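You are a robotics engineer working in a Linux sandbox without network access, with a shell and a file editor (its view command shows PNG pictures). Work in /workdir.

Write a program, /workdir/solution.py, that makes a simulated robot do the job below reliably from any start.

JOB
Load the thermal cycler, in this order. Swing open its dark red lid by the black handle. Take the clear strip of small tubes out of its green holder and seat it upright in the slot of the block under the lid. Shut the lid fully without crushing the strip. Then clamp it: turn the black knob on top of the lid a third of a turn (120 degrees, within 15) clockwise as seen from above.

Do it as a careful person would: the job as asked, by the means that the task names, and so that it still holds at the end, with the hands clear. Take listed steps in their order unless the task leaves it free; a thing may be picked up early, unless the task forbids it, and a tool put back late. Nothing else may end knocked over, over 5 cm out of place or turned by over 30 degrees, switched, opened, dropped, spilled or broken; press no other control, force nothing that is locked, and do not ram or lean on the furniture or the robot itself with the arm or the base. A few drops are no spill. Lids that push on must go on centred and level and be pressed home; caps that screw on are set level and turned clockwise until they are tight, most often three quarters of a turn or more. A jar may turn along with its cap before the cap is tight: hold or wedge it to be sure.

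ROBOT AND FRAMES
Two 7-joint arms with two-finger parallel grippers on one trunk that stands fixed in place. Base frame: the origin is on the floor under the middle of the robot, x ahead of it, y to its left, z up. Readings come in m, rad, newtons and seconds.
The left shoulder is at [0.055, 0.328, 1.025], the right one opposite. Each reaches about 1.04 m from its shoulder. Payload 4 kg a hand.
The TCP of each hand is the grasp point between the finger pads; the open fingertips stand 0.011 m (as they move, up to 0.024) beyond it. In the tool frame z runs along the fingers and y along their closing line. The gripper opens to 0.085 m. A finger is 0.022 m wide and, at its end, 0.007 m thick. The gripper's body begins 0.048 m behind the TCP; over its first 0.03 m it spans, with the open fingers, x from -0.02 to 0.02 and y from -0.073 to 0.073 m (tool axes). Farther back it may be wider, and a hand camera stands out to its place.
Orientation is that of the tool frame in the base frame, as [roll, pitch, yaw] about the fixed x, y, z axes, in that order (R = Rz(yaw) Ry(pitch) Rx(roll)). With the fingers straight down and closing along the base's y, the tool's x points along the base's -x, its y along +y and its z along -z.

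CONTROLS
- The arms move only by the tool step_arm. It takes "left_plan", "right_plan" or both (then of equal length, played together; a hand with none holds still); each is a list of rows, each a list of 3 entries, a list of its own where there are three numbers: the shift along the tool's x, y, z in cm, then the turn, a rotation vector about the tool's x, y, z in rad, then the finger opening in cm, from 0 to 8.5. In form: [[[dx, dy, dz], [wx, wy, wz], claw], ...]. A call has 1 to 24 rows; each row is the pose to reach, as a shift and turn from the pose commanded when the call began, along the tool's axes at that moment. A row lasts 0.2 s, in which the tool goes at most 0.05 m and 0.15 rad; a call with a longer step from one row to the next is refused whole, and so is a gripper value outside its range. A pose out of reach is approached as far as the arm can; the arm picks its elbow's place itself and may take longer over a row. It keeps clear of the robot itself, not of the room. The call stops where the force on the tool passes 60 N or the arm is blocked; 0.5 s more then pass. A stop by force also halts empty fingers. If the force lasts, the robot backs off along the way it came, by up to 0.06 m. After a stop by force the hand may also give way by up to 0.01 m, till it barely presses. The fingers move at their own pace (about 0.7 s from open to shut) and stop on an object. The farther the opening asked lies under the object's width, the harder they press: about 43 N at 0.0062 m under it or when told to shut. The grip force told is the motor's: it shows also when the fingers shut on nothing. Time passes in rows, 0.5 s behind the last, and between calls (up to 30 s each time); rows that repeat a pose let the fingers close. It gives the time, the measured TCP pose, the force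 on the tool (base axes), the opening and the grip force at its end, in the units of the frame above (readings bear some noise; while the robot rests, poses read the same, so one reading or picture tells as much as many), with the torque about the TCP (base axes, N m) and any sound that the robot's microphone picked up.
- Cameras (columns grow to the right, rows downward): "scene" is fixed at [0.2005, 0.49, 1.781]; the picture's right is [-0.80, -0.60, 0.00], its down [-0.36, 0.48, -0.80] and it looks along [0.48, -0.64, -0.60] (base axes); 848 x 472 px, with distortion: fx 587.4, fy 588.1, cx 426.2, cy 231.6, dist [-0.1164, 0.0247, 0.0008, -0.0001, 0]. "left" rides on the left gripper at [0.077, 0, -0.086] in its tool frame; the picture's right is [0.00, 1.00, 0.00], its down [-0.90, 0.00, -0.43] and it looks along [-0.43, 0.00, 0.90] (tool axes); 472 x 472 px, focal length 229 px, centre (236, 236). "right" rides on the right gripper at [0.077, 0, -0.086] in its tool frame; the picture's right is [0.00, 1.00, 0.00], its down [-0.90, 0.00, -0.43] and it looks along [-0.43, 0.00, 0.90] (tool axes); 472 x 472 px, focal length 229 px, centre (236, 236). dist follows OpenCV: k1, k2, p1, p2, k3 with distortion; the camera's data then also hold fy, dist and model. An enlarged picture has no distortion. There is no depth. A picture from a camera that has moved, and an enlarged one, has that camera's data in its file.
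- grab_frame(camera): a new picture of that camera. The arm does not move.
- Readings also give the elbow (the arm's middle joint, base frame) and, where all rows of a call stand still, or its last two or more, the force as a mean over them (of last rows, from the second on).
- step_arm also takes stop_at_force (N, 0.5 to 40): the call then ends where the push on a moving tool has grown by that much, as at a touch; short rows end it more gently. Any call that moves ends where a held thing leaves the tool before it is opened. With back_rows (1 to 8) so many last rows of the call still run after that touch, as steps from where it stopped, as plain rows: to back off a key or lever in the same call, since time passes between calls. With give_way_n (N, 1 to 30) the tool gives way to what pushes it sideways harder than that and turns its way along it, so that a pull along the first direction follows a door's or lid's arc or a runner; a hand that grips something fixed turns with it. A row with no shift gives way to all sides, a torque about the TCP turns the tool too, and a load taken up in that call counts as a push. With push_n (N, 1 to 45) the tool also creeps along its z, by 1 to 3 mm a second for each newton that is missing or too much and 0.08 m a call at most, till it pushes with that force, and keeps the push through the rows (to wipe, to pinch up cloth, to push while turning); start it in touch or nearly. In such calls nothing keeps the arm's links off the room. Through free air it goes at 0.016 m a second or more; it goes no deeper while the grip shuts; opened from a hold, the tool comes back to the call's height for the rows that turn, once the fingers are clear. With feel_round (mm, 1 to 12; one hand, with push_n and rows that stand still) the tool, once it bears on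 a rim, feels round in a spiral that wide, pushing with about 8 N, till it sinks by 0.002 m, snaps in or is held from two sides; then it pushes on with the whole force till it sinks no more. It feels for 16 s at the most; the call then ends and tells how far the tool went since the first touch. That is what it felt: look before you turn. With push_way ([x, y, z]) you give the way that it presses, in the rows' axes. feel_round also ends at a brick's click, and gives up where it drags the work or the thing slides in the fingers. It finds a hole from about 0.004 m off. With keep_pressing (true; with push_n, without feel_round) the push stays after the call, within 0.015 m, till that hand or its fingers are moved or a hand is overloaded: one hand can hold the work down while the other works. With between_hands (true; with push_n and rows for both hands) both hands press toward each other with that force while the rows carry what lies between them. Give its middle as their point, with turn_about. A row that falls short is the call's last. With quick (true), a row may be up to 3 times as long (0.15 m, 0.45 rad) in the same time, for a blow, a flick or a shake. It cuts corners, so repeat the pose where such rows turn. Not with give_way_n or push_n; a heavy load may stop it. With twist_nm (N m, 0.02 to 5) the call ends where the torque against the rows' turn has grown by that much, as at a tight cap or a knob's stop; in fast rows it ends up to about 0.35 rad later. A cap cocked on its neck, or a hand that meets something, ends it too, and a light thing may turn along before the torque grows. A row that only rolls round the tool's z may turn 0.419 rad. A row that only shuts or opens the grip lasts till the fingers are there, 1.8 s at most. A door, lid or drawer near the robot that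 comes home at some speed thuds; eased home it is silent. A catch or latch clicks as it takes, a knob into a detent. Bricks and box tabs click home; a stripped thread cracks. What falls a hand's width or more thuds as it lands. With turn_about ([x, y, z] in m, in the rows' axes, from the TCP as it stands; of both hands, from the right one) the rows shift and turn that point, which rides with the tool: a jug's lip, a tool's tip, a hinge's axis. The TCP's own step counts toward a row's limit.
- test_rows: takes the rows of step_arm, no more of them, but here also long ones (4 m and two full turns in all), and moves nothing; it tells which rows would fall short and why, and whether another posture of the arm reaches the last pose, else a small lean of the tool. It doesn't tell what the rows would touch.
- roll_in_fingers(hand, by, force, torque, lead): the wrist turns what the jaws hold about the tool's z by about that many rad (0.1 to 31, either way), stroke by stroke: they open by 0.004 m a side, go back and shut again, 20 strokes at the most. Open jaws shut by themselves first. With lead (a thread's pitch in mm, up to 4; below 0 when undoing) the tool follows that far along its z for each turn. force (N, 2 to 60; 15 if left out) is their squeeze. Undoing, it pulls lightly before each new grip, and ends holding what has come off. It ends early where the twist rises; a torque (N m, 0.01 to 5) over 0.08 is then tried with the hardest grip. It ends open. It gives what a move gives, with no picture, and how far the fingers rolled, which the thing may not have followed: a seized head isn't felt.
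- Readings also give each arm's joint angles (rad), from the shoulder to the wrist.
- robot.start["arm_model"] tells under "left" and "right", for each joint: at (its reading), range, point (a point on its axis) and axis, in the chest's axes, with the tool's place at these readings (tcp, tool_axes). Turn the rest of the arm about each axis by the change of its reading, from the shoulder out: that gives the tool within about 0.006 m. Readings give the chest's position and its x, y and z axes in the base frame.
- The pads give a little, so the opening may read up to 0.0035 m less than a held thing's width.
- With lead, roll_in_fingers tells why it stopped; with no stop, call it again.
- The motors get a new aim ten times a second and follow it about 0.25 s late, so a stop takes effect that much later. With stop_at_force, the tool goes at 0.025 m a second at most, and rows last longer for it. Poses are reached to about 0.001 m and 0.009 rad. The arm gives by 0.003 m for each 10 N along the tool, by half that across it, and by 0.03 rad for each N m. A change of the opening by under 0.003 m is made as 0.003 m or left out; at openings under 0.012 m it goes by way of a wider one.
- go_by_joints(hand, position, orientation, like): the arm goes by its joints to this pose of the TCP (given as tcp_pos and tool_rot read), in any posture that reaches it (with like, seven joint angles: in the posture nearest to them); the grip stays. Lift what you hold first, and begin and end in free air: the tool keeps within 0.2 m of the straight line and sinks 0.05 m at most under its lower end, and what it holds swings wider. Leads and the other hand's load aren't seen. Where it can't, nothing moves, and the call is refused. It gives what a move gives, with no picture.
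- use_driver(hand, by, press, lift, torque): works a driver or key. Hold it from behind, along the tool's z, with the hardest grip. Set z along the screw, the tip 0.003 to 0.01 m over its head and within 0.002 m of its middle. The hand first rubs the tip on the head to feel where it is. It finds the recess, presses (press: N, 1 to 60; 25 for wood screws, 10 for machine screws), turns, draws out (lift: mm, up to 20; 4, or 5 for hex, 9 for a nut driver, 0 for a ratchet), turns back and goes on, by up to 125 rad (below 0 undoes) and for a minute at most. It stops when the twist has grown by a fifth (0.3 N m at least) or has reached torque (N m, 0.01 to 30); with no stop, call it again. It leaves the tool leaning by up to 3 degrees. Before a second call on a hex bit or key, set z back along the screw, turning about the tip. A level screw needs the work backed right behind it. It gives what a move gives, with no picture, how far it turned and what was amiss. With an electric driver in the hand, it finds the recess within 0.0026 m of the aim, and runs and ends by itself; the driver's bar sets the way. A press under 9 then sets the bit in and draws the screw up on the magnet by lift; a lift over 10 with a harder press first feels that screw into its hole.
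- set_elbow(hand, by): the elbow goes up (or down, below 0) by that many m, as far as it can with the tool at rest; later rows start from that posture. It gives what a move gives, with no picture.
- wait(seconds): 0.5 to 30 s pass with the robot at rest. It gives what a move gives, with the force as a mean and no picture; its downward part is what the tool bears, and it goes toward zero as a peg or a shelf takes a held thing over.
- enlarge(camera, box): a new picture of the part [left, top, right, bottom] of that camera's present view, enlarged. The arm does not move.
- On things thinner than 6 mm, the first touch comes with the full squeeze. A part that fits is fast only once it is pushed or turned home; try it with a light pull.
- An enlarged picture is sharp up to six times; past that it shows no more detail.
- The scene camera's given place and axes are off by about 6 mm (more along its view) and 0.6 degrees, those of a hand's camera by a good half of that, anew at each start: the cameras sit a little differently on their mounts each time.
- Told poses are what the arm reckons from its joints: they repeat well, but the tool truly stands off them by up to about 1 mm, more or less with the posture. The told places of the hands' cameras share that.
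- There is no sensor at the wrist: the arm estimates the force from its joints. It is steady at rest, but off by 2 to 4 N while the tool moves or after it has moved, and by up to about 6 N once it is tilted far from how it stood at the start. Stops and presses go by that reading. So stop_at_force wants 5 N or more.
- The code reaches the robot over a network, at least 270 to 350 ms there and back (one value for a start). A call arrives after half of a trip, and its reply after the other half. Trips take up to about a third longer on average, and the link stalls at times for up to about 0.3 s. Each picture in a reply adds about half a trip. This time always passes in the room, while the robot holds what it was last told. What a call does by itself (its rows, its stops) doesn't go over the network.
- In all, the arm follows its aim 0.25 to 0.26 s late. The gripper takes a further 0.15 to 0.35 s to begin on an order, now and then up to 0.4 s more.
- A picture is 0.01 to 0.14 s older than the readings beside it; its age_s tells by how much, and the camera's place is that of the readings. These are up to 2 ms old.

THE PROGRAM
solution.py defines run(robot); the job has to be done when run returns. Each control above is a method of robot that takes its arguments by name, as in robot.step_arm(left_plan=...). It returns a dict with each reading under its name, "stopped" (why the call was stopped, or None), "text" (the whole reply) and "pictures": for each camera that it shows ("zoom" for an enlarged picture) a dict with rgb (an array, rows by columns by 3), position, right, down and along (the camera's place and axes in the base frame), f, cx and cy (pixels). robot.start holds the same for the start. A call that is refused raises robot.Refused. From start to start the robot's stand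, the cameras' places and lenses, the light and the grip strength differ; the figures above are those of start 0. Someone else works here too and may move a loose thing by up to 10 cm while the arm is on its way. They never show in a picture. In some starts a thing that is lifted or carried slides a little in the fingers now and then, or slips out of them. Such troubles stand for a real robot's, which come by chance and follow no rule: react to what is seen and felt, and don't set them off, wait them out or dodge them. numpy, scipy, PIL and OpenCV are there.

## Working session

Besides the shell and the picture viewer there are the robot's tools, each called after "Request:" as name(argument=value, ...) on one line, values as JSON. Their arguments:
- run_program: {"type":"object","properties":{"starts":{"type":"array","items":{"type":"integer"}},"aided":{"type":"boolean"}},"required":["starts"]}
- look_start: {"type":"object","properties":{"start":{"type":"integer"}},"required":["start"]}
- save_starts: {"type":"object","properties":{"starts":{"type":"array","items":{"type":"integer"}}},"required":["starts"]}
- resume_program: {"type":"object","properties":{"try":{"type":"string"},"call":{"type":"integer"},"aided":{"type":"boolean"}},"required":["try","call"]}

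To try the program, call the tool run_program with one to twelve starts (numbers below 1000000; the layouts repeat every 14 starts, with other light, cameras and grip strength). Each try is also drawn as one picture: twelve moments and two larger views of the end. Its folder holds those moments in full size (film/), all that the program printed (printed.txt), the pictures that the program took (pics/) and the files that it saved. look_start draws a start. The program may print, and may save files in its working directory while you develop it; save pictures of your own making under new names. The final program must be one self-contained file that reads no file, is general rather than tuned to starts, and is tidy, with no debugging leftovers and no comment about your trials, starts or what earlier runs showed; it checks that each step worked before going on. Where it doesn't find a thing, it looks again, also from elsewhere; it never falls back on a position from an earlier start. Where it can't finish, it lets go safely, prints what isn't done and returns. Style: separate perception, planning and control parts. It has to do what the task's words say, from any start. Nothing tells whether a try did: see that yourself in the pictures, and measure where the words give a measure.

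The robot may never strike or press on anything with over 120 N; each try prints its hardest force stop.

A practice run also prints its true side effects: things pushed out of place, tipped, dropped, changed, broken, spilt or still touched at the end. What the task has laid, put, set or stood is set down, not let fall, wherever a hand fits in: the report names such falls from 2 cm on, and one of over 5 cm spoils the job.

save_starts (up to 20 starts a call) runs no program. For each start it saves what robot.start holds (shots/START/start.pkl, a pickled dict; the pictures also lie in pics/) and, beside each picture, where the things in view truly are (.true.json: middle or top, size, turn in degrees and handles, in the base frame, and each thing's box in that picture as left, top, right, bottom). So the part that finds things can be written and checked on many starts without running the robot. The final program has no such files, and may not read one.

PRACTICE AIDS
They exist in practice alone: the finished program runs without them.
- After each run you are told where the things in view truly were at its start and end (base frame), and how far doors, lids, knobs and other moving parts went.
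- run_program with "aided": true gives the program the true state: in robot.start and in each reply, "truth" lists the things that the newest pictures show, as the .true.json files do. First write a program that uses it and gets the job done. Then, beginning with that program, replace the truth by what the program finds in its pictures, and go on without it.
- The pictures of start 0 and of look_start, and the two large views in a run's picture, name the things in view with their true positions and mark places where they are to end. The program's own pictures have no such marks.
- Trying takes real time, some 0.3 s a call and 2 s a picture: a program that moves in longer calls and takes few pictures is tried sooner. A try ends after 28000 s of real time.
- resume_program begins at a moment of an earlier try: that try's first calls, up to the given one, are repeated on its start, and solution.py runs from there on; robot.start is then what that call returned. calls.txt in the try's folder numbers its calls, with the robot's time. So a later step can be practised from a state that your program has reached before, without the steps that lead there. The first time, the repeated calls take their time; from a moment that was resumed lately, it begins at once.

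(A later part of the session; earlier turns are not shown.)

```bash
cd /workdir/dev; for r in 11 25 14; do echo == $r; ./lg2 016_start$r | awk '/shut_lid/{exit} {print}'; done
```

```text
== 11
22 find_block l t53 [ 809.3 140.5 1153.4] F [ 0.1 -0.8 1.6] w 84.8 0.1 
23 find_block ([0.61, -0.1, 0.929], -90.0, 0)
24 find_block l t55 [ 689. 139.6 1153.7] F [ 0.5 -0.9 1.2] w 84.8 0.1 
25 find_holder/views grab_frame left ([0.61, -0.1, 0.929], -90.0, 0)
26 find_holder/views/scene grab_frame scene ([0.61, -0.1, 0.929], -90.0, 0)
27 find_holder/see_holder_near l t60 [ 554.3 -94.7 1108.5] F [ 0.6 -0.6 1.1] w 84.8 0.0 
28 find_holder/see_holder_near grab_frame left ([0.61, -0.1, 0.929], -90.0, 0)
29 find_holder/see_holder_near ([0.61, -0.1, 0.929], -90.0, 0)
31 strip_in_holder ([0.61, -0.1, 0.929], -90.0, 0)
 = locate_strip [611.2 -99.3 944.6] r[ 0. 0.1 -0.1]
 = next_move MOVE w0.076 e0.45 grip [604. -99.3 945.4] z[ 0.9 -0. -0.5] x[ 0.5 -0. 0.9] goal [ 889.5 140.5 1072.7] up[0. 0. 1.]
33 pick_up l t68 [603.9 -99. 945.4] F [-1. -0.5 1.4] w 84.8 0.0 
34 pick_up ([0.61, -0.1, 0.929], -90.0, 0)
 = locate_strip [611.6 -99.1 944.2] r[-0. 1.9 -0.1]
35 pick_up l t71 [603.8 -99. 945.5] F [-1.2 -0.8 1.7] w 76.0 20.5 
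36 pick_up l t73 [603.6 -99. 975.6] F [-0.4 -1.2 2.5] w 76.0 23.1 
37 seat/see_held ([0.61, -0.1, 0.959], -90.0, 0)
 = locate_strip [612.2 -99.4 971.7] r[ 0.2 4.6 -0.3]
38 seat/carry_to l t80 [ 880.5 140.9 1105.1] F [ 0.6 -2.3 3.1] w 76.0 23.4 
39 seat/see_held ([0.888, 0.141, 1.089], -90.0, 2)
 = locate_strip [ 888.2 141.5 1102.7] r[ 0.1 -0.7 0.3]
40 seat l t81 [ 881.2 140. 1095.2] F [ 0.1 -2.8 2.6] w 76.0 22.9 
41 seat/see_held ([0.889, 0.14, 1.08], -90.0, 2)
 = locate_strip [ 889.2 140.3 1093.6] r[-0.2 -0. -0.1]
42 seat l t83 [ 882.5 141.4 1089.2] F [ 0.5 -0.6 2.2] w 76.0 23.0 
43 seat l t86 [ 881.4 139.3 1073.6] F [ 0.2 -1.4 6.3] w 76.0 23.0 
44 seat/release l t87 [ 881.2 139.6 1071.3] F [-0.6 -1.2 1.9] w 85.2 0.0 
45 seat/release l t89 [ 881.6 139.8 1102. ] F [-0.1 -0.9 3.6] w 85.2 0.0 
46 strip_on_block/travel l t91 [ 889.5 140.1 1113. ] F [-0.3 -0.8 0.4] w 85.2 0.0 
47 strip_on_block ([0.89, 0.139, 1.058], -90.0, 0)
 = locate_strip [ 889.5 139.1 1073. ] r[-0.1 -1. 0.2]
== 25
22 find_block l t53 [ 808.8 140.5 1154.9] F [-1.5 1.3 1.1] w 85.1 0.0 
23 find_block ([0.61, -0.1, 0.929], -90.0, 0)
24 find_block l t55 [ 688.2 141.7 1153.7] F [-1.9 1.4 1. ] w 85.1 0.1 
25 find_holder/views grab_frame left ([0.61, -0.1, 0.929], -90.0, 0)
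26 find_holder/see_holder_near l t60 [ 559.8 -64.4 1112. ] F [-1.3 2. 1.8] w 85.1 0.1 
27 find_holder/see_holder_near grab_frame left ([0.61, -0.1, 0.929], -90.0, 0)
28 find_holder/see_holder_near ([0.61, -0.1, 0.929], -90.0, 0)
30 strip_in_holder ([0.61, -0.1, 0.929], -90.0, 0)
 = locate_strip [608.9 -99.1 946.3] r[-0.5 -1. -0.1]
 = next_move MOVE w0.076 e0.47 grip [601.8 -99. 947.2] z[ 0.9 -0. -0.5] x[0.5 0. 0.9] goal [ 888.5 140.3 1075.1] up[0. 0. 1.]
32 pick_up l t68 [601.9 -99.1 946.6] F [-0.1 0.8 1.9] w 85.1 0.1 
33 pick_up ([0.61, -0.1, 0.929], -90.0, 0)
 = locate_strip [609.6 -99. 945.9] r[-0. 0.3 -0.6]
34 pick_up l t71 [601.9 -99.2 947.1] F [-0.8 0.3 2.6] w 75.9 22.6 
35 pick_up l t73 [602.2 -99.1 976.4] F [-1.6 1.2 0.7] w 75.9 22.4 
36 seat/see_held ([0.61, -0.099, 0.959], -90.0, 0)
 = locate_strip [610.5 -98.6 974. ] r[-0.3 3.7 0.1]
37 seat/carry_to l t79 [ 881.2 138.4 1107.4] F [-0.9 1.8 2.2] w 75.9 22.8 
38 seat/see_held ([0.89, 0.138, 1.085], -90.0, 0)
 = locate_strip [ 889.1 138.7 1100.8] r[-0.7 1.6 -0.2]
39 seat l t81 [ 879.9 139.6 1101. ] F [-0.9 0.6 1. ] w 75.9 22.8 
40 seat/see_held ([0.889, 0.14, 1.079], -90.0, 2)
 = locate_strip [ 887.9 140.6 1095. ] r[ 0.4 -0.4 0.4]
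41 seat l t83 [ 881. 140. 1096.4] F [-0.3 0.8 0.4] w 75.9 22.9 
42 seat l t86 [ 880.9 139.5 1079.7] F [0.1 1.6 5.5] w 75.9 22.6 
43 seat/release l t87 [ 880.5 138.5 1077.5] F [-0.7 1.5 2. ] w 85.1 0.0 
44 seat/release l t89 [ 880.7 138.8 1108.1] F [0. 2.3 0.9] w 85.1 0.0 
45 strip_on_block/travel l t90 [ 888.7 140.1 1115.9] F [-1.8 1.1 0.8] w 85.1 0.1 
46 strip_on_block ([0.89, 0.139, 1.058], -90.0, 0)
 = locate_strip [ 888.1 139.9 1075.7] r[ 0. -2.7 -0.3]
== 14
22 find_block l t54 [ 759.5 89.2 1155.5] F [-0.9 -2.2 0.5] w 85.1 0.1 
23 find_block ([0.56, -0.15, 0.929], -90.0, 0)
24 find_block l t56 [ 639.3 89.5 1154.8] F [-0.5 -2.8 1.6] w 85.1 0.1 
25 find_holder/views grab_frame left ([0.56, -0.15, 0.929], -90.0, 0)
26 find_holder/views/scene grab_frame scene ([0.56, -0.15, 0.929], -90.0, 0)
27 find_holder/views l t59 [ 549.6 150.2 1300.3] F [ 0.3 -2.2 0.3] w 85.1 0.1 
28 find_holder/views grab_frame left ([0.56, -0.15, 0.929], -90.0, 0)
29 find_holder/see_holder_near l t68 [ 529.4 -178.2 1111.5] F [-1.3 -3.5 0.9] w 85.1 0.1 
30 find_holder/see_holder_near grab_frame left ([0.56, -0.15, 0.929], -90.0, 0)
31 find_holder/see_holder_near ([0.56, -0.15, 0.929], -90.0, 0)
33 strip_in_holder ([0.56, -0.15, 0.929], -90.0, 0)
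 = locate_strip [ 560.3 -150.6 945.2] r[-0.1 -1.3 -0. ]
 = next_move MOVE w0.076 e0.58 grip [ 553.2 -150.6 946. ] z[ 0.9 -0. -0.5] x[0.5 0. 0.9] goal [ 840.4 88.7 1074.7] up[0. 0. 1.]
35 pick_up l t76 [ 553.2 -150.8 945.3] F [-2. -3.4 2.3] w 85.1 0.0 
36 pick_up ([0.56, -0.15, 0.929], -90.0, 0)
 = locate_strip [ 561. -150.7 945.4] r[-0.1 -0.3 -0.2]
37 pick_up l t79 [ 553.3 -150.6 945.9] F [-1.9 -3.4 2.6] w 76.0 21.7 
38 pick_up l t82 [ 553.5 -150.6 974.7] F [-0.4 -2.3 0.6] w 76.0 21.7 
39 seat/see_held ([0.56, -0.15, 0.957], -90.0, 0)
 = locate_strip [ 561.6 -150.1 972.2] r[-0.1 3.6 -0.2]
40 seat/carry_to l t88 [ 830.7 88.6 1109.1] F [-0.4 -1.6 1.1] w 76.0 21.2 
41 seat/see_held ([0.837, 0.09, 1.092], -90.0, 1)
 = locate_strip [ 838.4 88.5 1106.3] r[0. 1.1 0. ]
42 seat l t90 [ 832.5 88.6 1097.6] F [ 0.4 -1.7 0.1] w 76.0 21.1 
43 seat/see_held ([0.84, 0.09, 1.08], -90.0, 2)
 = locate_strip [ 840.3 89. 1095. ] r[-0.3 -0.3 0.1]
44 seat l t92 [ 833. 88.7 1091.7] F [ 1.1 -2.8 0.7] w 76.0 21.0 
45 seat l t95 [ 832.7 88.4 1075.6] F [-0.4 -1.1 1.9] w 76.0 21.9 
46 seat/release l t96 [ 832.4 87.6 1074.6] F [-0.6 -0.4 0.7] w 85.1 0.1 
47 seat/release l t98 [ 832.4 87.8 1105.1] F [ 0.3 -0.9 0. ] w 85.1 0.0 
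48 strip_on_block/travel l t100 [ 840.3 88.9 1115.6] F [ 0. -2. 0.3] w 85.1 0.0 
49 strip_on_block ([0.84, 0.09, 1.058], -89.0, 0)
 = locate_strip [ 840. 89. 1075.] r[-0.2 -1.6 0.1]
```

View /workdir/runs/016_start25/film.png

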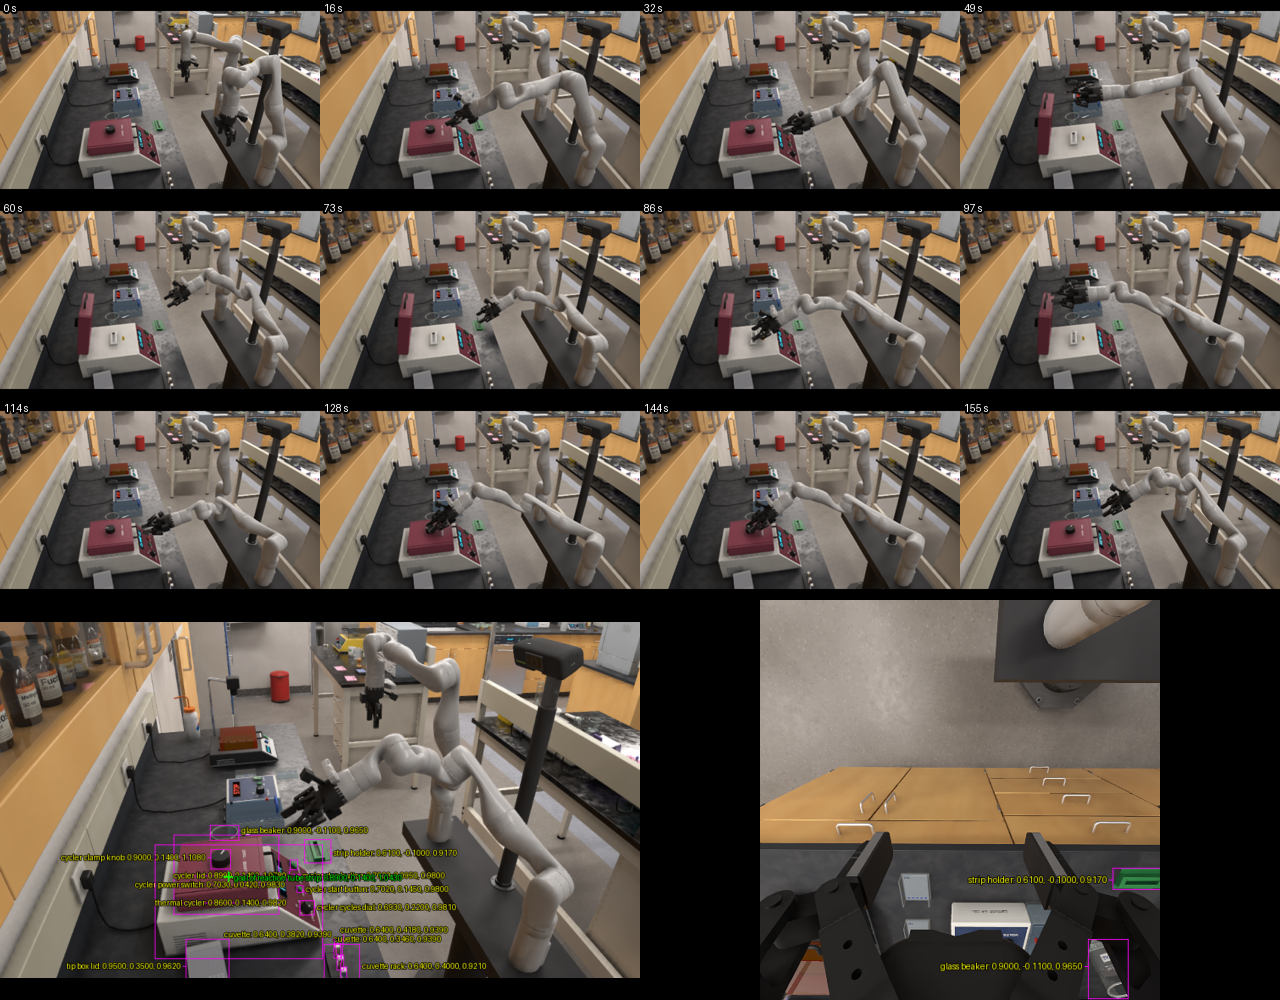

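Request:
run_program(starts=[26,27,28,29,30,31,32,33,34,35,36,37], aided=true)

```text
start 26: the program ran to its end; ended at 145 s after 77 calls; force stops 0; side effects: none; picture: runs/017_start26/film.png
truly, at the start (base frame, m): cycler lid middle [0.899, 0.14, 1.078], turned to -0.0 degrees (shut 0.0, open 95.0); reaction tube strip middle [0.61, -0.1, 0.929], turned -90.0 degrees; cycler clamp knob middle [0.9, 0.14, 1.108], turned to 0.0 degrees (shut 0.0, open 120.0); cuvette middle [0.64, 0.346, 0.939], turned -90.0 degrees; cuvette middle [0.64, 0.382, 0.939], turned -90.0 degrees; cuvette middle [0.64, 0.418, 0.939], turned -90.0 degrees; cuvette rack middle [0.64, 0.4, 0.921], turned -90.0 degrees; cuvette middle [0.64, 0.454, 0.939], turned -90.0 degrees; cycler cycles dial middle [0.693, 0.22, 0.981], turned to 0.0 degrees (shut 0.0, open 120.0); strip holder middle [0.61, -0.1, 0.917], turned -90.0 degrees; cycler start button middle [0.702, 0.145, 0.98], slid to -0.0 (shut 0.0, open 0.004); cycler stop button middle [0.702, 0.095, 0.98], slid to -0.0 (shut 0.0, open 0.004); photometer power switch middle [0.696, 0.58, 0.97], turned to 7.0 degrees (shut -7.0, open 7.0); gel tank lid middle [0.795, -0.3, 0.976], turned to -0.0 degrees (shut 0.0, open 105.0)
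truly, at the end (base frame, m): cycler lid middle [0.899, 0.14, 1.078], turned to -0.0 degrees (shut 0.0, open 95.0); reaction tube strip middle [0.889, 0.138, 1.058], turned -89.0 degrees; cycler block top [0.89, 0.14, 1.043], turned -90.0 degrees; cycler clamp knob middle [0.9, 0.14, 1.108], turned to 120.0 degrees (shut 0.0, open 120.0); cycler start button middle [0.702, 0.145, 0.98], slid to -0.0 (shut 0.0, open 0.004); cycler stop button middle [0.702, 0.095, 0.98], slid to -0.0 (shut 0.0, open 0.004); cycler cycles dial middle [0.693, 0.22, 0.981], turned to 0.0 degrees (shut 0.0, open 120.0); cycler power switch middle [0.703, 0.042, 0.983], turned to 7.0 degrees (shut -7.0, open 7.0); thermal cycler middle [0.86, 0.14, 0.982], turned -90.0 degrees; cuvette middle [0.64, 0.346, 0.939], turned -90.0 degrees; cuvette middle [0.64, 0.382, 0.939], turned -90.0 degrees; strip holder middle [0.61, -0.1, 0.917], turned -90.0 degrees; tip box lid middle [0.95, 0.35, 0.962], turned -82.0 degrees; cuvette middle [0.64, 0.418, 0.939], turned -90.0 degrees; cuvette rack middle [0.64, 0.4, 0.921], turned -90.0 degrees; glass beaker middle [0.9, -0.11, 0.965], turned -90.0 degrees
truly, parts that move: cycler lid turns from 0 (shut) to 95 (open) degrees: -0 at the start, -0 to 77.6 on the way, -0 at the end; cycler clamp knob turns from 0 (shut) to 120 (open) degrees: 0 at the start, 0 to 120 on the way, 120 at the end; cycler cycles dial turns from 0 (shut) to 120 (open) degrees: 0 at the start, 0 to 0 on the way, 0 at the end; cycler start button slides from 0 (shut) to 4 (open) mm: -0 at the start, -0 to -0 on the way, -0 at the end; cycler stop button slides from 0 (shut) to 4 (open) mm: -0 at the start, -0 to -0 on the way, -0 at the end; photometer power switch turns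 from -7 (shut) to 7 (open) degrees: 7 at the start, 7 to 7 on the way, 7 at the end; gel tank lid turns from 0 (shut) to 105 (open) degrees: -0 at the start, -0 to -0 on the way, -0 at the end; cycler power switch turns from -7 (shut) to 7 (open) degrees: 7 at the start, 7 to 7 on the way, 7 at the end
The strip is seated, and the lid is shut and clamped.

start 27: the program ran to its end; ended at 150 s after 78 calls; force stops 0; side effects: none; picture: runs/017_start27/film.png
truly, at the start (base frame, m): cycler lid middle [0.899, 0.14, 1.078], turned to -0.0 degrees (shut 0.0, open 95.0); reaction tube strip middle [0.61, -0.1, 0.929], turned -90.0 degrees; cycler clamp knob middle [0.9, 0.14, 1.108], turned to 0.0 degrees (shut 0.0, open 120.0); cuvette middle [0.64, 0.346, 0.939], turned -90.0 degrees; cuvette middle [0.64, 0.382, 0.939], turned -90.0 degrees; cuvette middle [0.64, 0.418, 0.939], turned -90.0 degrees; cuvette rack middle [0.64, 0.4, 0.921], turned -90.0 degrees; cuvette middle [0.64, 0.454, 0.939], turned -90.0 degrees; cycler cycles dial middle [0.693, 0.22, 0.981], turned to 0.0 degrees (shut 0.0, open 120.0); strip holder middle [0.61, -0.1, 0.917], turned -90.0 degrees; cycler start button middle [0.702, 0.145, 0.98], slid to -0.0 (shut 0.0, open 0.004); gel tank volts dial middle [0.77, -0.425, 0.985], turned to 0.0 degrees (shut 0.0, open 120.0); cycler stop button middle [0.702, 0.095, 0.98], slid to -0.0 (shut 0.0, open 0.004); photometer power switch middle [0.696, 0.58, 0.97], turned to 7.0 degrees (shut -7.0, open 7.0); gel tank lid middle [0.795, -0.3, 0.976], turned to -0.0 degrees (shut 0.0, open 105.0)
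truly, at the end (base frame, m): cycler lid middle [0.899, 0.14, 1.078], turned to -0.0 degrees (shut 0.0, open 95.0); reaction tube strip middle [0.889, 0.138, 1.058], turned -90.0 degrees; cycler block top [0.89, 0.14, 1.043], turned -90.0 degrees; cycler clamp knob middle [0.9, 0.14, 1.108], turned to 119.7 degrees (shut 0.0, open 120.0); cycler start button middle [0.702, 0.145, 0.98], slid to -0.0 (shut 0.0, open 0.004); cycler stop button middle [0.702, 0.095, 0.98], slid to -0.0 (shut 0.0, open 0.004); cycler cycles dial middle [0.693, 0.22, 0.981], turned to 0.0 degrees (shut 0.0, open 120.0); cycler power switch middle [0.703, 0.042, 0.983], turned to 7.0 degrees (shut -7.0, open 7.0); thermal cycler middle [0.86, 0.14, 0.982], turned -90.0 degrees; cuvette middle [0.64, 0.346, 0.939], turned -90.0 degrees; cuvette middle [0.64, 0.382, 0.939], turned -90.0 degrees; strip holder middle [0.61, -0.1, 0.917], turned -90.0 degrees; tip box lid middle [0.95, 0.35, 0.962], turned -82.0 degrees; cuvette middle [0.64, 0.418, 0.939], turned -90.0 degrees; cuvette rack middle [0.64, 0.4, 0.921], turned -90.0 degrees; glass beaker middle [0.9, -0.11, 0.965], turned -90.0 degrees
truly, parts that move: cycler lid turns from 0 (shut) to 95 (open) degrees: -0 at the start, -0 to 78 on the way, -0 at the end; cycler clamp knob turns from 0 (shut) to 120 (open) degrees: 0 at the start, 0 to 119.7 on the way, 119.7 at the end; cycler cycles dial turns from 0 (shut) to 120 (open) degrees: 0 at the start, 0 to 0 on the way, 0 at the end; cycler start button slides from 0 (shut) to 4 (open) mm: -0 at the start, -0 to -0 on the way, -0 at the end; gel tank volts dial turns from 0 (shut) to 120 (open) degrees: 0 at the start, 0 to 0 on the way, 0 at the end; cycler stop button slides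 from 0 (shut) to 4 (open) mm: -0 at the start, -0 to -0 on the way, -0 at the end; photometer power switch turns from -7 (shut) to 7 (open) degrees: 7 at the start, 7 to 7 on the way, 7 at the end; gel tank lid turns from 0 (shut) to 105 (open) degrees: -0 at the start, -0 to -0 on the way, -0 at the end
The strip is seated, and the lid is shut and clamped.

start 28: the program ran to its end; ended at 151 s after 78 calls; force stops 0; side effects: none; picture: runs/017_start28/film.png
truly, at the start (base frame, m): cycler lid middle [0.849, 0.09, 1.078], turned to -0.0 degrees (shut 0.0, open 95.0); reaction tube strip middle [0.56, -0.15, 0.929], turned -90.0 degrees; cycler clamp knob middle [0.85, 0.09, 1.108], turned to 0.0 degrees (shut 0.0, open 120.0); cuvette middle [0.59, 0.332, 0.939], turned -90.0 degrees; cuvette middle [0.59, 0.368, 0.939], turned -90.0 degrees; cuvette middle [0.59, 0.296, 0.939], turned -90.0 degrees; cuvette middle [0.59, 0.404, 0.939], turned -90.0 degrees; cuvette rack middle [0.59, 0.35, 0.921], turned -90.0 degrees; strip holder middle [0.56, -0.15, 0.917], turned -90.0 degrees; cycler cycles dial middle [0.643, 0.17, 0.981], turned to 0.0 degrees (shut 0.0, open 120.0); photometer power switch middle [0.646, 0.53, 0.97], turned to 7.0 degrees (shut -7.0, open 7.0); cycler start button middle [0.652, 0.095, 0.98], slid to -0.0 (shut 0.0, open 0.004); gel tank volts dial middle [0.72, -0.475, 0.985], turned to 0.0 degrees (shut 0.0, open 120.0); gel tank lid middle [0.745, -0.35, 0.976], turned to -0.0 degrees (shut 0.0, open 105.0); cycler stop button middle [0.652, 0.045, 0.98], slid to -0.0 (shut 0.0, open 0.004); gel tank run button middle [0.72, -0.54, 0.978], slid to -0.0 (shut 0.0, open 0.004)
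truly, at the end (base frame, m): cycler lid middle [0.849, 0.09, 1.078], turned to -0.0 degrees (shut 0.0, open 95.0); reaction tube strip middle [0.84, 0.09, 1.058], turned -90.0 degrees; cycler block top [0.84, 0.09, 1.043], turned -90.0 degrees; cycler clamp knob middle [0.85, 0.09, 1.108], turned to 119.6 degrees (shut 0.0, open 120.0); cycler start button middle [0.652, 0.095, 0.98], slid to -0.0 (shut 0.0, open 0.004); cycler stop button middle [0.652, 0.045, 0.98], slid to -0.0 (shut 0.0, open 0.004); cycler cycles dial middle [0.643, 0.17, 0.981], turned to 0.0 degrees (shut 0.0, open 120.0); cycler power switch middle [0.653, -0.008, 0.983], turned to 7.0 degrees (shut -7.0, open 7.0); thermal cycler middle [0.81, 0.09, 0.982], turned -90.0 degrees; cuvette middle [0.59, 0.296, 0.939], turned -90.0 degrees; cuvette middle [0.59, 0.332, 0.939], turned -90.0 degrees; strip holder middle [0.56, -0.15, 0.917], turned -90.0 degrees; tip box lid middle [0.9, 0.3, 0.962], turned -82.0 degrees; cuvette rack middle [0.59, 0.35, 0.921], turned -90.0 degrees; glass beaker middle [0.85, -0.16, 0.965], turned -90.0 degrees; pipette tip box middle [0.9, 0.3, 0.936], turned -82.0 degrees
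truly, parts that move: cycler lid turns from 0 (shut) to 95 (open) degrees: -0 at the start, -0 to 77.2 on the way, -0 at the end; cycler clamp knob turns from 0 (shut) to 120 (open) degrees: 0 at the start, 0 to 119.6 on the way, 119.6 at the end; cycler cycles dial turns from 0 (shut) to 120 (open) degrees: 0 at the start, 0 to 0 on the way, 0 at the end; photometer power switch turns from -7 (shut) to 7 (open) degrees: 7 at the start, 7 to 7 on the way, 7 at the end; cycler start button slides from 0 (shut) to 4 (open) mm: -0 at the start, -0 to -0 on the way, -0 at the end; gel tank volts dial turns from 0 (shut) to 120 (open) degrees: 0 at the start, 0 to 0 on the way, 0 at the end; gel tank lid turns from 0 (shut) to 105 (open) degrees: -0 at the start, -0 to -0 on the way, -0 at the end; cycler stop button slides from 0 (shut) to 4 (open) mm: -0 at the start, -0 to -0 on the way, -0 at the end
The strip is seated, and the lid is shut and clamped.

start 29: the program ran to its end; ended at 151 s after 78 calls; force stops 0; side effects: none; picture: runs/017_start29/film.png
truly, at the start (base frame, m): cycler lid middle [0.899, 0.09, 1.078], turned to -0.0 degrees (shut 0.0, open 95.0); reaction tube strip middle [0.61, -0.15, 0.929], turned -90.0 degrees; cycler clamp knob middle [0.9, 0.09, 1.108], turned to 0.0 degrees (shut 0.0, open 120.0); cuvette middle [0.64, 0.332, 0.939], turned -90.0 degrees; cuvette middle [0.64, 0.368, 0.939], turned -90.0 degrees; cuvette middle [0.64, 0.296, 0.939], turned -90.0 degrees; cuvette middle [0.64, 0.404, 0.939], turned -90.0 degrees; cuvette rack middle [0.64, 0.35, 0.921], turned -90.0 degrees; strip holder middle [0.61, -0.15, 0.917], turned -90.0 degrees; cycler cycles dial middle [0.693, 0.17, 0.981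], turned to 0.0 degrees (shut 0.0, open 120.0); photometer power switch middle [0.696, 0.53, 0.97], turned to 7.0 degrees (shut -7.0, open 7.0); cycler start button middle [0.702, 0.095, 0.98], slid to -0.0 (shut 0.0, open 0.004); gel tank lid middle [0.795, -0.35, 0.976], turned to -0.0 degrees (shut 0.0, open 105.0)
truly, at the end (base frame, m): cycler lid middle [0.899, 0.09, 1.078], turned to -0.0 degrees (shut 0.0, open 95.0); reaction tube strip middle [0.89, 0.089, 1.058], turned -90.0 degrees; cycler block top [0.89, 0.09, 1.043], turned -90.0 degrees; cycler clamp knob middle [0.9, 0.09, 1.108], turned to 120.0 degrees (shut 0.0, open 120.0); cycler start button middle [0.702, 0.095, 0.98], slid to -0.0 (shut 0.0, open 0.004); cycler stop button middle [0.702, 0.045, 0.98], slid to -0.0 (shut 0.0, open 0.004); cycler cycles dial middle [0.693, 0.17, 0.981], turned to 0.0 degrees (shut 0.0, open 120.0); cycler power switch middle [0.703, -0.008, 0.983], turned to 7.0 degrees (shut -7.0, open 7.0); thermal cycler middle [0.86, 0.09, 0.982], turned -90.0 degrees; cuvette middle [0.64, 0.296, 0.939], turned -90.0 degrees; cuvette middle [0.64, 0.332, 0.939], turned -90.0 degrees; strip holder middle [0.61, -0.15, 0.917], turned -90.0 degrees; cuvette middle [0.64, 0.368, 0.939], turned -90.0 degrees; cuvette rack middle [0.64, 0.35, 0.921], turned -90.0 degrees; glass beaker middle [0.9, -0.16, 0.965], turned -90.0 degrees
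truly, parts that move: cycler lid turns from 0 (shut) to 95 (open) degrees: -0 at the start, -0 to 78.6 on the way, -0 at the end; cycler clamp knob turns from 0 (shut) to 120 (open) degrees: 0 at the start, 0 to 120 on the way, 120 at the end; cycler cycles dial turns from 0 (shut) to 120 (open) degrees: 0 at the start, 0 to 0 on the way, 0 at the end; photometer power switch turns from -7 (shut) to 7 (open) degrees: 7 at the start, 7 to 7 on the way, 7 at the end; cycler start button slides from 0 (shut) to 4 (open) mm: -0 at the start, -0 to -0 on the way, -0 at the end; gel tank lid turns from 0 (shut) to 105 (open) degrees: -0 at the start, -0 to -0 on the way, -0 at the end; cycler stop button slides from 0 (shut) to 4 (open) mm: -0 at the start, -0 to -0 on the way, -0 at the end; cycler power switch turns from -7 (shut) to 7 (open) degrees: 7 at the start, 7 to 7 on the way, 7 at the end
The strip is seated, and the lid is shut and clamped.

start 30: the program ran to its end; ended at 156 s after 77 calls; force stops 0; side effects: none; picture: runs/017_start30/film.png
truly, at the start (base frame, m): cycler lid middle [0.899, 0.14, 1.078], turned to -0.0 degrees (shut 0.0, open 95.0); reaction tube strip middle [0.61, -0.1, 0.929], turned -90.0 degrees; cycler clamp knob middle [0.9, 0.14, 1.108], turned to 0.0 degrees (shut 0.0, open 120.0); cuvette middle [0.64, 0.346, 0.939], turned -90.0 degrees; cuvette middle [0.64, 0.382, 0.939], turned -90.0 degrees; cuvette middle [0.64, 0.418, 0.939], turned -90.0 degrees; cuvette rack middle [0.64, 0.4, 0.921], turned -90.0 degrees; cuvette middle [0.64, 0.454, 0.939], turned -90.0 degrees; cycler cycles dial middle [0.693, 0.22, 0.981], turned to 0.0 degrees (shut 0.0, open 120.0); strip holder middle [0.61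, -0.1, 0.917], turned -90.0 degrees; cycler start button middle [0.702, 0.145, 0.98], slid to -0.0 (shut 0.0, open 0.004); cycler stop button middle [0.702, 0.095, 0.98], slid to -0.0 (shut 0.0, open 0.004); photometer power switch middle [0.696, 0.58, 0.97], turned to 7.0 degrees (shut -7.0, open 7.0); gel tank lid middle [0.795, -0.3, 0.976], turned to -0.0 degrees (shut 0.0, open 105.0)
truly, at the end (base frame, m): cycler lid middle [0.899, 0.14, 1.078], turned to -0.0 degrees (shut 0.0, open 95.0); reaction tube strip middle [0.89, 0.138, 1.058], turned -90.0 degrees; cycler block top [0.89, 0.14, 1.043], turned -90.0 degrees; cycler clamp knob middle [0.9, 0.14, 1.108], turned to 120.0 degrees (shut 0.0, open 120.0); cycler start button middle [0.702, 0.145, 0.98], slid to -0.0 (shut 0.0, open 0.004); cycler stop button middle [0.702, 0.095, 0.98], slid to -0.0 (shut 0.0, open 0.004); cycler cycles dial middle [0.693, 0.22, 0.981], turned to 0.0 degrees (shut 0.0, open 120.0); cycler power switch middle [0.703, 0.042, 0.983], turned to 7.0 degrees (shut -7.0, open 7.0); thermal cycler middle [0.86, 0.14, 0.982], turned -90.0 degrees; cuvette middle [0.64, 0.346, 0.939], turned -90.0 degrees; cuvette middle [0.64, 0.382, 0.939], turned -90.0 degrees; tip box lid middle [0.95, 0.35, 0.962], turned -82.0 degrees; strip holder middle [0.61, -0.1, 0.917], turned -90.0 degrees; cuvette middle [0.64, 0.418, 0.939], turned -90.0 degrees; cuvette rack middle [0.64, 0.4, 0.921], turned -90.0 degrees; glass beaker middle [0.9, -0.11, 0.965], turned -90.0 degrees
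truly, parts that move: cycler lid turns from 0 (shut) to 95 (open) degrees: -0 at the start, -0 to 77.6 on the way, -0 at the end; cycler clamp knob turns from 0 (shut) to 120 (open) degrees: 0 at the start, 0 to 120 on the way, 120 at the end; cycler cycles dial turns from 0 (shut) to 120 (open) degrees: 0 at the start, 0 to 0 on the way, 0 at the end; cycler start button slides from 0 (shut) to 4 (open) mm: -0 at the start, -0 to -0 on the way, -0 at the end; cycler stop button slides from 0 (shut) to 4 (open) mm: -0 at the start, -0 to -0 on the way, -0 at the end; photometer power switch turns from -7 (shut) to 7 (open) degrees: 7 at the start, 7 to 7 on the way, 7 at the end; gel tank lid turns from 0 (shut) to 105 (open) degrees: -0 at the start, -0 to -0 on the way, -0 at the end; cycler power switch turns from -7 (shut) to 7 (open) degrees: 7 at the start, 7 to 7 on the way, 7 at the end
The strip is seated, and the lid is shut and clamped.

start 31: the program ran to its end; ended at 164 s after 97 calls; force stops 0; side effects: none; picture: runs/017_start31/film.png
truly, at the start (base frame, m): cycler lid middle [0.849, 0.09, 1.078], turned to -0.0 degrees (shut 0.0, open 95.0); reaction tube strip middle [0.56, -0.15, 0.929], turned -90.0 degrees; cycler clamp knob middle [0.85, 0.09, 1.108], turned to 0.0 degrees (shut 0.0, open 120.0); cuvette middle [0.59, 0.332, 0.939], turned -90.0 degrees; cuvette middle [0.59, 0.368, 0.939], turned -90.0 degrees; cuvette middle [0.59, 0.296, 0.939], turned -90.0 degrees; cuvette middle [0.59, 0.404, 0.939], turned -90.0 degrees; cuvette rack middle [0.59, 0.35, 0.921], turned -90.0 degrees; strip holder middle [0.56, -0.15, 0.917], turned -90.0 degrees; cycler cycles dial middle [0.643, 0.17, 0.981],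 turned to 0.0 degrees (shut 0.0, open 120.0); photometer power switch middle [0.646, 0.53, 0.97], turned to 7.0 degrees (shut -7.0, open 7.0); cycler start button middle [0.652, 0.095, 0.98], slid to -0.0 (shut 0.0, open 0.004); gel tank volts dial middle [0.72, -0.475, 0.985], turned to 0.0 degrees (shut 0.0, open 120.0); gel tank lid middle [0.745, -0.35, 0.976], turned to -0.0 degrees (shut 0.0, open 105.0); cycler stop button middle [0.652, 0.045, 0.98], slid to -0.0 (shut 0.0, open 0.004)
truly, at the end (base frame, m): cycler lid middle [0.849, 0.09, 1.078], turned to -0.0 degrees (shut 0.0, open 95.0); reaction tube strip middle [0.84, 0.09, 1.058], turned -90.0 degrees; cycler block top [0.84, 0.09, 1.043], turned -90.0 degrees; cycler clamp knob middle [0.85, 0.09, 1.108], turned to 0.0 degrees (shut 0.0, open 120.0); thermal cycler middle [0.81, 0.09, 0.982], turned -90.0 degrees; cycler start button middle [0.652, 0.095, 0.98], slid to -0.0 (shut 0.0, open 0.004); cycler stop button middle [0.652, 0.045, 0.98], slid to -0.0 (shut 0.0, open 0.004); cycler power switch middle [0.653, -0.008, 0.983], turned to 7.0 degrees (shut -7.0, open 7.0); cycler cycles dial middle [0.643, 0.17, 0.981], turned to 0.0 degrees (shut 0.0, open 120.0); glass beaker middle [0.85, -0.16, 0.965], turned -90.0 degrees; cuvette middle [0.59, 0.296, 0.939], turned -90.0 degrees; cuvette middle [0.59, 0.332, 0.939], turned -90.0 degrees; gel tray middle [0.59, -0.71, 0.925], turned -90.0 degrees; cuvette middle [0.59, 0.368, 0.939], turned -90.0 degrees; cuvette rack middle [0.59, 0.35, 0.921], turned -90.0 degrees; thermal cycler plug middle [1.198, 0.09, 1.087], turned -90.0 degrees
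truly, parts that move: cycler lid turns from 0 (shut) to 95 (open) degrees: -0 at the start, -0 to 78.9 on the way, -0 at the end; cycler clamp knob turns from 0 (shut) to 120 (open) degrees: 0 at the start, 0 to 0 on the way, 0 at the end; cycler cycles dial turns from 0 (shut) to 120 (open) degrees: 0 at the start, 0 to 0 on the way, 0 at the end; photometer power switch turns from -7 (shut) to 7 (open) degrees: 7 at the start, 7 to 7 on the way, 7 at the end; cycler start button slides from 0 (shut) to 4 (open) mm: -0 at the start, -0 to -0 on the way, -0 at the end; gel tank volts dial turns from 0 (shut) to 120 (open) degrees: 0 at the start, 0 to 0 on the way, 0 at the end; gel tank lid turns from 0 (shut) to 105 (open) degrees: -0 at the start, -0 to -0 on the way, -0 at the end; cycler stop button slides from 0 (shut) to 4 (open) mm: -0 at the start, -0 to -0 on the way, -0 at the end
Stopped: the knob is 120 degrees short of its third of a turn. Not done: turn the knob, clear the hand.

start 32: the program ran to its end; ended at 151 s after 77 calls; force stops 0; side effects: none; picture: runs/017_start32/film.png
truly, at the start (base frame, m): cycler lid middle [0.899, 0.09, 1.078], turned to -0.0 degrees (shut 0.0, open 95.0); reaction tube strip middle [0.61, -0.15, 0.929], turned -90.0 degrees; cycler clamp knob middle [0.9, 0.09, 1.108], turned to 0.0 degrees (shut 0.0, open 120.0); cuvette middle [0.64, 0.332, 0.939], turned -90.0 degrees; cuvette middle [0.64, 0.368, 0.939], turned -90.0 degrees; cuvette middle [0.64, 0.296, 0.939], turned -90.0 degrees; cuvette middle [0.64, 0.404, 0.939], turned -90.0 degrees; cuvette rack middle [0.64, 0.35, 0.921], turned -90.0 degrees; strip holder middle [0.61, -0.15, 0.917], turned -90.0 degrees; cycler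 cycles dial middle [0.693, 0.17, 0.981], turned to 0.0 degrees (shut 0.0, open 120.0); photometer power switch middle [0.696, 0.53, 0.97], turned to 7.0 degrees (shut -7.0, open 7.0); cycler start button middle [0.702, 0.095, 0.98], slid to -0.0 (shut 0.0, open 0.004); gel tank volts dial middle [0.77, -0.475, 0.985], turned to 0.0 degrees (shut 0.0, open 120.0); gel tank lid middle [0.795, -0.35, 0.976], turned to -0.0 degrees (shut 0.0, open 105.0)
truly, at the end (base frame, m): cycler lid middle [0.899, 0.09, 1.078], turned to -0.0 degrees (shut 0.0, open 95.0); reaction tube strip middle [0.889, 0.09, 1.058], turned -89.0 degrees; cycler block top [0.89, 0.09, 1.043], turned -90.0 degrees; cycler clamp knob middle [0.9, 0.09, 1.108], turned to 119.9 degrees (shut 0.0, open 120.0); cycler start button middle [0.702, 0.095, 0.98], slid to -0.0 (shut 0.0, open 0.004); cycler stop button middle [0.702, 0.045, 0.98], slid to -0.0 (shut 0.0, open 0.004); cycler cycles dial middle [0.693, 0.17, 0.981], turned to 0.0 degrees (shut 0.0, open 120.0); cycler power switch middle [0.703, -0.008, 0.983], turned to 7.0 degrees (shut -7.0, open 7.0); thermal cycler middle [0.86, 0.09, 0.982], turned -90.0 degrees; cuvette middle [0.64, 0.296, 0.939], turned -90.0 degrees; cuvette middle [0.64, 0.332, 0.939], turned -90.0 degrees; tip box lid middle [0.95, 0.3, 0.962], turned -82.0 degrees; cuvette middle [0.64, 0.368, 0.939], turned -90.0 degrees; cuvette rack middle [0.64, 0.35, 0.921], turned -90.0 degrees; strip holder middle [0.61, -0.15, 0.917], turned -90.0 degrees; glass beaker middle [0.9, -0.16, 0.965], turned -90.0 degrees
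truly, parts that move: cycler lid turns from 0 (shut) to 95 (open) degrees: -0 at the start, -0 to 78.5 on the way, -0 at the end; cycler clamp knob turns from 0 (shut) to 120 (open) degrees: 0 at the start, 0 to 120 on the way, 119.9 at the end; cycler cycles dial turns from 0 (shut) to 120 (open) degrees: 0 at the start, 0 to 0 on the way, 0 at the end; photometer power switch turns from -7 (shut) to 7 (open) degrees: 7 at the start, 7 to 7 on the way, 7 at the end; cycler start button slides from 0 (shut) to 4 (open) mm: -0 at the start, -0 to -0 on the way, -0 at the end; gel tank volts dial turns from 0 (shut) to 120 (open) degrees: 0 at the start, 0 to 0 on the way, 0 at the end; gel tank lid turns from 0 (shut) to 105 (open) degrees: -0 at the start, -0 to -0 on the way, -0 at the end; cycler stop button slides from 0 (shut) to 4 (open) mm: -0 at the start, -0 to -0 on the way, -0 at the end
The strip is seated, and the lid is shut and clamped.

start 33: the program ran to its end; ended at 154 s after 77 calls; force stops 0; side effects: none; picture: runs/017_start33/film.png
truly, at the start (base frame, m): cycler lid middle [0.899, 0.14, 1.078], turned to -0.0 degrees (shut 0.0, open 95.0); reaction tube strip middle [0.61, -0.1, 0.929], turned -90.0 degrees; cycler clamp knob middle [0.9, 0.14, 1.108], turned to 0.0 degrees (shut 0.0, open 120.0); cuvette middle [0.64, 0.346, 0.939], turned -90.0 degrees; cuvette middle [0.64, 0.382, 0.939], turned -90.0 degrees; cuvette middle [0.64, 0.418, 0.939], turned -90.0 degrees; cuvette rack middle [0.64, 0.4, 0.921], turned -90.0 degrees; cuvette middle [0.64, 0.454, 0.939], turned -90.0 degrees; cycler cycles dial middle [0.693, 0.22, 0.981], turned to 0.0 degrees (shut 0.0, open 120.0); strip holder middle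 [0.61, -0.1, 0.917], turned -90.0 degrees; cycler start button middle [0.702, 0.145, 0.98], slid to -0.0 (shut 0.0, open 0.004); gel tank volts dial middle [0.77, -0.425, 0.985], turned to 0.0 degrees (shut 0.0, open 120.0); cycler stop button middle [0.702, 0.095, 0.98], slid to -0.0 (shut 0.0, open 0.004); photometer power switch middle [0.696, 0.58, 0.97], turned to 7.0 degrees (shut -7.0, open 7.0); gel tank lid middle [0.795, -0.3, 0.976], turned to -0.0 degrees (shut 0.0, open 105.0)
truly, at the end (base frame, m): cycler lid middle [0.899, 0.14, 1.078], turned to -0.0 degrees (shut 0.0, open 95.0); reaction tube strip middle [0.89, 0.139, 1.058], turned -90.0 degrees; cycler block top [0.89, 0.14, 1.043], turned -90.0 degrees; cycler clamp knob middle [0.9, 0.14, 1.108], turned to 120.0 degrees (shut 0.0, open 120.0); cycler start button middle [0.702, 0.145, 0.98], slid to -0.0 (shut 0.0, open 0.004); cycler stop button middle [0.702, 0.095, 0.98], slid to -0.0 (shut 0.0, open 0.004); cycler cycles dial middle [0.693, 0.22, 0.981], turned to 0.0 degrees (shut 0.0, open 120.0); cycler power switch middle [0.703, 0.042, 0.983], turned to 7.0 degrees (shut -7.0, open 7.0); thermal cycler middle [0.86, 0.14, 0.982], turned -90.0 degrees; cuvette middle [0.64, 0.346, 0.939], turned -90.0 degrees; cuvette middle [0.64, 0.382, 0.939], turned -90.0 degrees; strip holder middle [0.61, -0.1, 0.917], turned -90.0 degrees; tip box lid middle [0.95, 0.35, 0.962], turned -82.0 degrees; cuvette rack middle [0.64, 0.4, 0.921], turned -90.0 degrees; glass beaker middle [0.9, -0.11, 0.965], turned -90.0 degrees; pipette tip box middle [0.95, 0.35, 0.936], turned -82.0 degrees
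truly, parts that move: cycler lid turns from 0 (shut) to 95 (open) degrees: -0 at the start, -0 to 77.5 on the way, -0 at the end; cycler clamp knob turns from 0 (shut) to 120 (open) degrees: 0 at the start, 0 to 120 on the way, 120 at the end; cycler cycles dial turns from 0 (shut) to 120 (open) degrees: 0 at the start, 0 to 0 on the way, 0 at the end; cycler start button slides from 0 (shut) to 4 (open) mm: -0 at the start, -0 to -0 on the way, -0 at the end; gel tank volts dial turns from 0 (shut) to 120 (open) degrees: 0 at the start, 0 to 0 on the way, 0 at the end; cycler stop button slides from 0 (shut) to 4 (open) mm: -0 at the start, -0 to -0 on the way, -0 at the end; photometer power switch turns from -7 (shut) to 7 (open) degrees: 7 at the start, 7 to 7 on the way, 7 at the end; gel tank lid turns from 0 (shut) to 105 (open) degrees: -0 at the start, -0 to -0 on the way, -0 at the end
The strip is seated, and the lid is shut and clamped.

start 34: the program ran to its end; ended at 150 s after 77 calls; force stops 0; side effects: none; picture: runs/017_start34/film.png
truly, at the start (base frame, m): cycler lid middle [0.849, 0.09, 1.078], turned to -0.0 degrees (shut 0.0, open 95.0); reaction tube strip middle [0.56, -0.15, 0.929], turned -90.0 degrees; cycler clamp knob middle [0.85, 0.09, 1.108], turned to 0.0 degrees (shut 0.0, open 120.0); cuvette middle [0.59, 0.332, 0.939], turned -90.0 degrees; cuvette middle [0.59, 0.368, 0.939], turned -90.0 degrees; cuvette middle [0.59, 0.296, 0.939], turned -90.0 degrees; cuvette middle [0.59, 0.404, 0.939], turned -90.0 degrees; cuvette rack middle [0.59, 0.35, 0.921], turned -90.0 degrees; strip holder middle [0.56, -0.15, 0.917], turned -90.0 degrees; cycler cycles dial middle [0.643, 0.17, 0.981],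 turned to 0.0 degrees (shut 0.0, open 120.0); cycler start button middle [0.652, 0.095, 0.98], slid to -0.0 (shut 0.0, open 0.004); gel tank volts dial middle [0.72, -0.475, 0.985], turned to 0.0 degrees (shut 0.0, open 120.0); gel tank lid middle [0.745, -0.35, 0.976], turned to -0.0 degrees (shut 0.0, open 105.0); cycler stop button middle [0.652, 0.045, 0.98], slid to -0.0 (shut 0.0, open 0.004); gel tank run button middle [0.72, -0.54, 0.978], slid to -0.0 (shut 0.0, open 0.004)
truly, at the end (base frame, m): cycler lid middle [0.849, 0.09, 1.078], turned to -0.0 degrees (shut 0.0, open 95.0); reaction tube strip middle [0.841, 0.089, 1.058], turned -90.0 degrees; cycler block top [0.84, 0.09, 1.043], turned -90.0 degrees; cycler clamp knob middle [0.85, 0.09, 1.108], turned to 119.6 degrees (shut 0.0, open 120.0); cycler start button middle [0.652, 0.095, 0.98], slid to -0.0 (shut 0.0, open 0.004); cycler stop button middle [0.652, 0.045, 0.98], slid to -0.0 (shut 0.0, open 0.004); cycler cycles dial middle [0.643, 0.17, 0.981], turned to 0.0 degrees (shut 0.0, open 120.0); cycler power switch middle [0.653, -0.008, 0.983], turned to 7.0 degrees (shut -7.0, open 7.0); thermal cycler middle [0.81, 0.09, 0.982], turned -90.0 degrees; cuvette middle [0.59, 0.296, 0.939], turned -90.0 degrees; cuvette middle [0.59, 0.332, 0.939], turned -90.0 degrees; strip holder middle [0.56, -0.15, 0.917], turned -90.0 degrees; tip box lid middle [0.9, 0.3, 0.962], turned -82.0 degrees; cuvette rack middle [0.59, 0.35, 0.921], turned -90.0 degrees; glass beaker middle [0.85, -0.16, 0.965], turned -90.0 degrees; pipette tip box middle [0.9, 0.3, 0.936], turned -82.0 degrees
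truly, parts that move: cycler lid turns from 0 (shut) to 95 (open) degrees: -0 at the start, -0 to 78.1 on the way, -0 at the end; cycler clamp knob turns from 0 (shut) to 120 (open) degrees: 0 at the start, 0 to 119.6 on the way, 119.6 at the end; cycler cycles dial turns from 0 (shut) to 120 (open) degrees: 0 at the start, 0 to 0 on the way, 0 at the end; cycler start button slides from 0 (shut) to 4 (open) mm: -0 at the start, -0 to -0 on the way, -0 at the end; gel tank volts dial turns from 0 (shut) to 120 (open) degrees: 0 at the start, 0 to 0 on the way, 0 at the end; gel tank lid turns from 0 (shut) to 105 (open) degrees: -0 at the start, -0 to -0 on the way, -0 at the end; cycler stop button slides from 0 (shut) to 4 (open) mm: -0 at the start, -0 to -0 on the way, -0 at the end; gel tank run button slides from 0 (shut) to 4 (open) mm: -0 at the start, -0 to -0 on the way, -0 at the end
The strip is seated, and the lid is shut and clamped.

start 35: the program ran to its end; ended at 154 s after 77 calls; force stops 0; side effects: none; picture: runs/017_start35/film.png
truly, at the start (base frame, m): cycler lid middle [0.899, 0.09, 1.078], turned to -0.0 degrees (shut 0.0, open 95.0); reaction tube strip middle [0.61, -0.15, 0.929], turned -90.0 degrees; cycler clamp knob middle [0.9, 0.09, 1.108], turned to 0.0 degrees (shut 0.0, open 120.0); cuvette middle [0.64, 0.332, 0.939], turned -90.0 degrees; cuvette middle [0.64, 0.368, 0.939], turned -90.0 degrees; cuvette middle [0.64, 0.296, 0.939], turned -90.0 degrees; cuvette middle [0.64, 0.404, 0.939], turned -90.0 degrees; cuvette rack middle [0.64, 0.35, 0.921], turned -90.0 degrees; strip holder middle [0.61, -0.15, 0.917], turned -90.0 degrees; cycler cycles dial middle [0.693, 0.17, 0.981], turned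 to 0.0 degrees (shut 0.0, open 120.0); photometer power switch middle [0.696, 0.53, 0.97], turned to 7.0 degrees (shut -7.0, open 7.0); cycler start button middle [0.702, 0.095, 0.98], slid to -0.0 (shut 0.0, open 0.004); gel tank volts dial middle [0.77, -0.475, 0.985], turned to 0.0 degrees (shut 0.0, open 120.0); gel tank lid middle [0.795, -0.35, 0.976], turned to -0.0 degrees (shut 0.0, open 105.0)
truly, at the end (base frame, m): cycler lid middle [0.899, 0.09, 1.078], turned to -0.0 degrees (shut 0.0, open 95.0); reaction tube strip middle [0.889, 0.09, 1.058], turned -90.0 degrees; cycler block top [0.89, 0.09, 1.043], turned -90.0 degrees; cycler clamp knob middle [0.9, 0.09, 1.108], turned to 118.8 degrees (shut 0.0, open 120.0); cycler start button middle [0.702, 0.095, 0.98], slid to -0.0 (shut 0.0, open 0.004); cycler stop button middle [0.702, 0.045, 0.98], slid to -0.0 (shut 0.0, open 0.004); cycler cycles dial middle [0.693, 0.17, 0.981], turned to 0.0 degrees (shut 0.0, open 120.0); cycler power switch middle [0.703, -0.008, 0.983], turned to 7.0 degrees (shut -7.0, open 7.0); thermal cycler middle [0.86, 0.09, 0.982], turned -90.0 degrees; cuvette middle [0.64, 0.296, 0.939], turned -90.0 degrees; tip box lid middle [0.95, 0.3, 0.962], turned -82.0 degrees; cuvette rack middle [0.64, 0.35, 0.921], turned -90.0 degrees; strip holder middle [0.61, -0.15, 0.917], turned -90.0 degrees; glass beaker middle [0.9, -0.16, 0.965], turned -90.0 degrees
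truly, parts that move: cycler lid turns from 0 (shut) to 95 (open) degrees: -0 at the start, -0 to 77.4 on the way, -0 at the end; cycler clamp knob turns from 0 (shut) to 120 (open) degrees: 0 at the start, 0 to 118.8 on the way, 118.8 at the end; cycler cycles dial turns from 0 (shut) to 120 (open) degrees: 0 at the start, 0 to 0 on the way, 0 at the end; photometer power switch turns from -7 (shut) to 7 (open) degrees: 7 at the start, 7 to 7 on the way, 7 at the end; cycler start button slides from 0 (shut) to 4 (open) mm: -0 at the start, -0 to -0 on the way, -0 at the end; gel tank volts dial turns from 0 (shut) to 120 (open) degrees: 0 at the start, 0 to 0 on the way, 0 at the end; gel tank lid turns from 0 (shut) to 105 (open) degrees: -0 at the start, -0 to -0 on the way, -0 at the end; cycler stop button slides from 0 (shut) to 4 (open) mm: -0 at the start, -0 to -0 on the way, -0 at the end
The strip is seated, and the lid is shut and clamped.

start 36: the program ran to its end; ended at 158 s after 78 calls; force stops 0; side effects: none; picture: runs/017_start36/film.png
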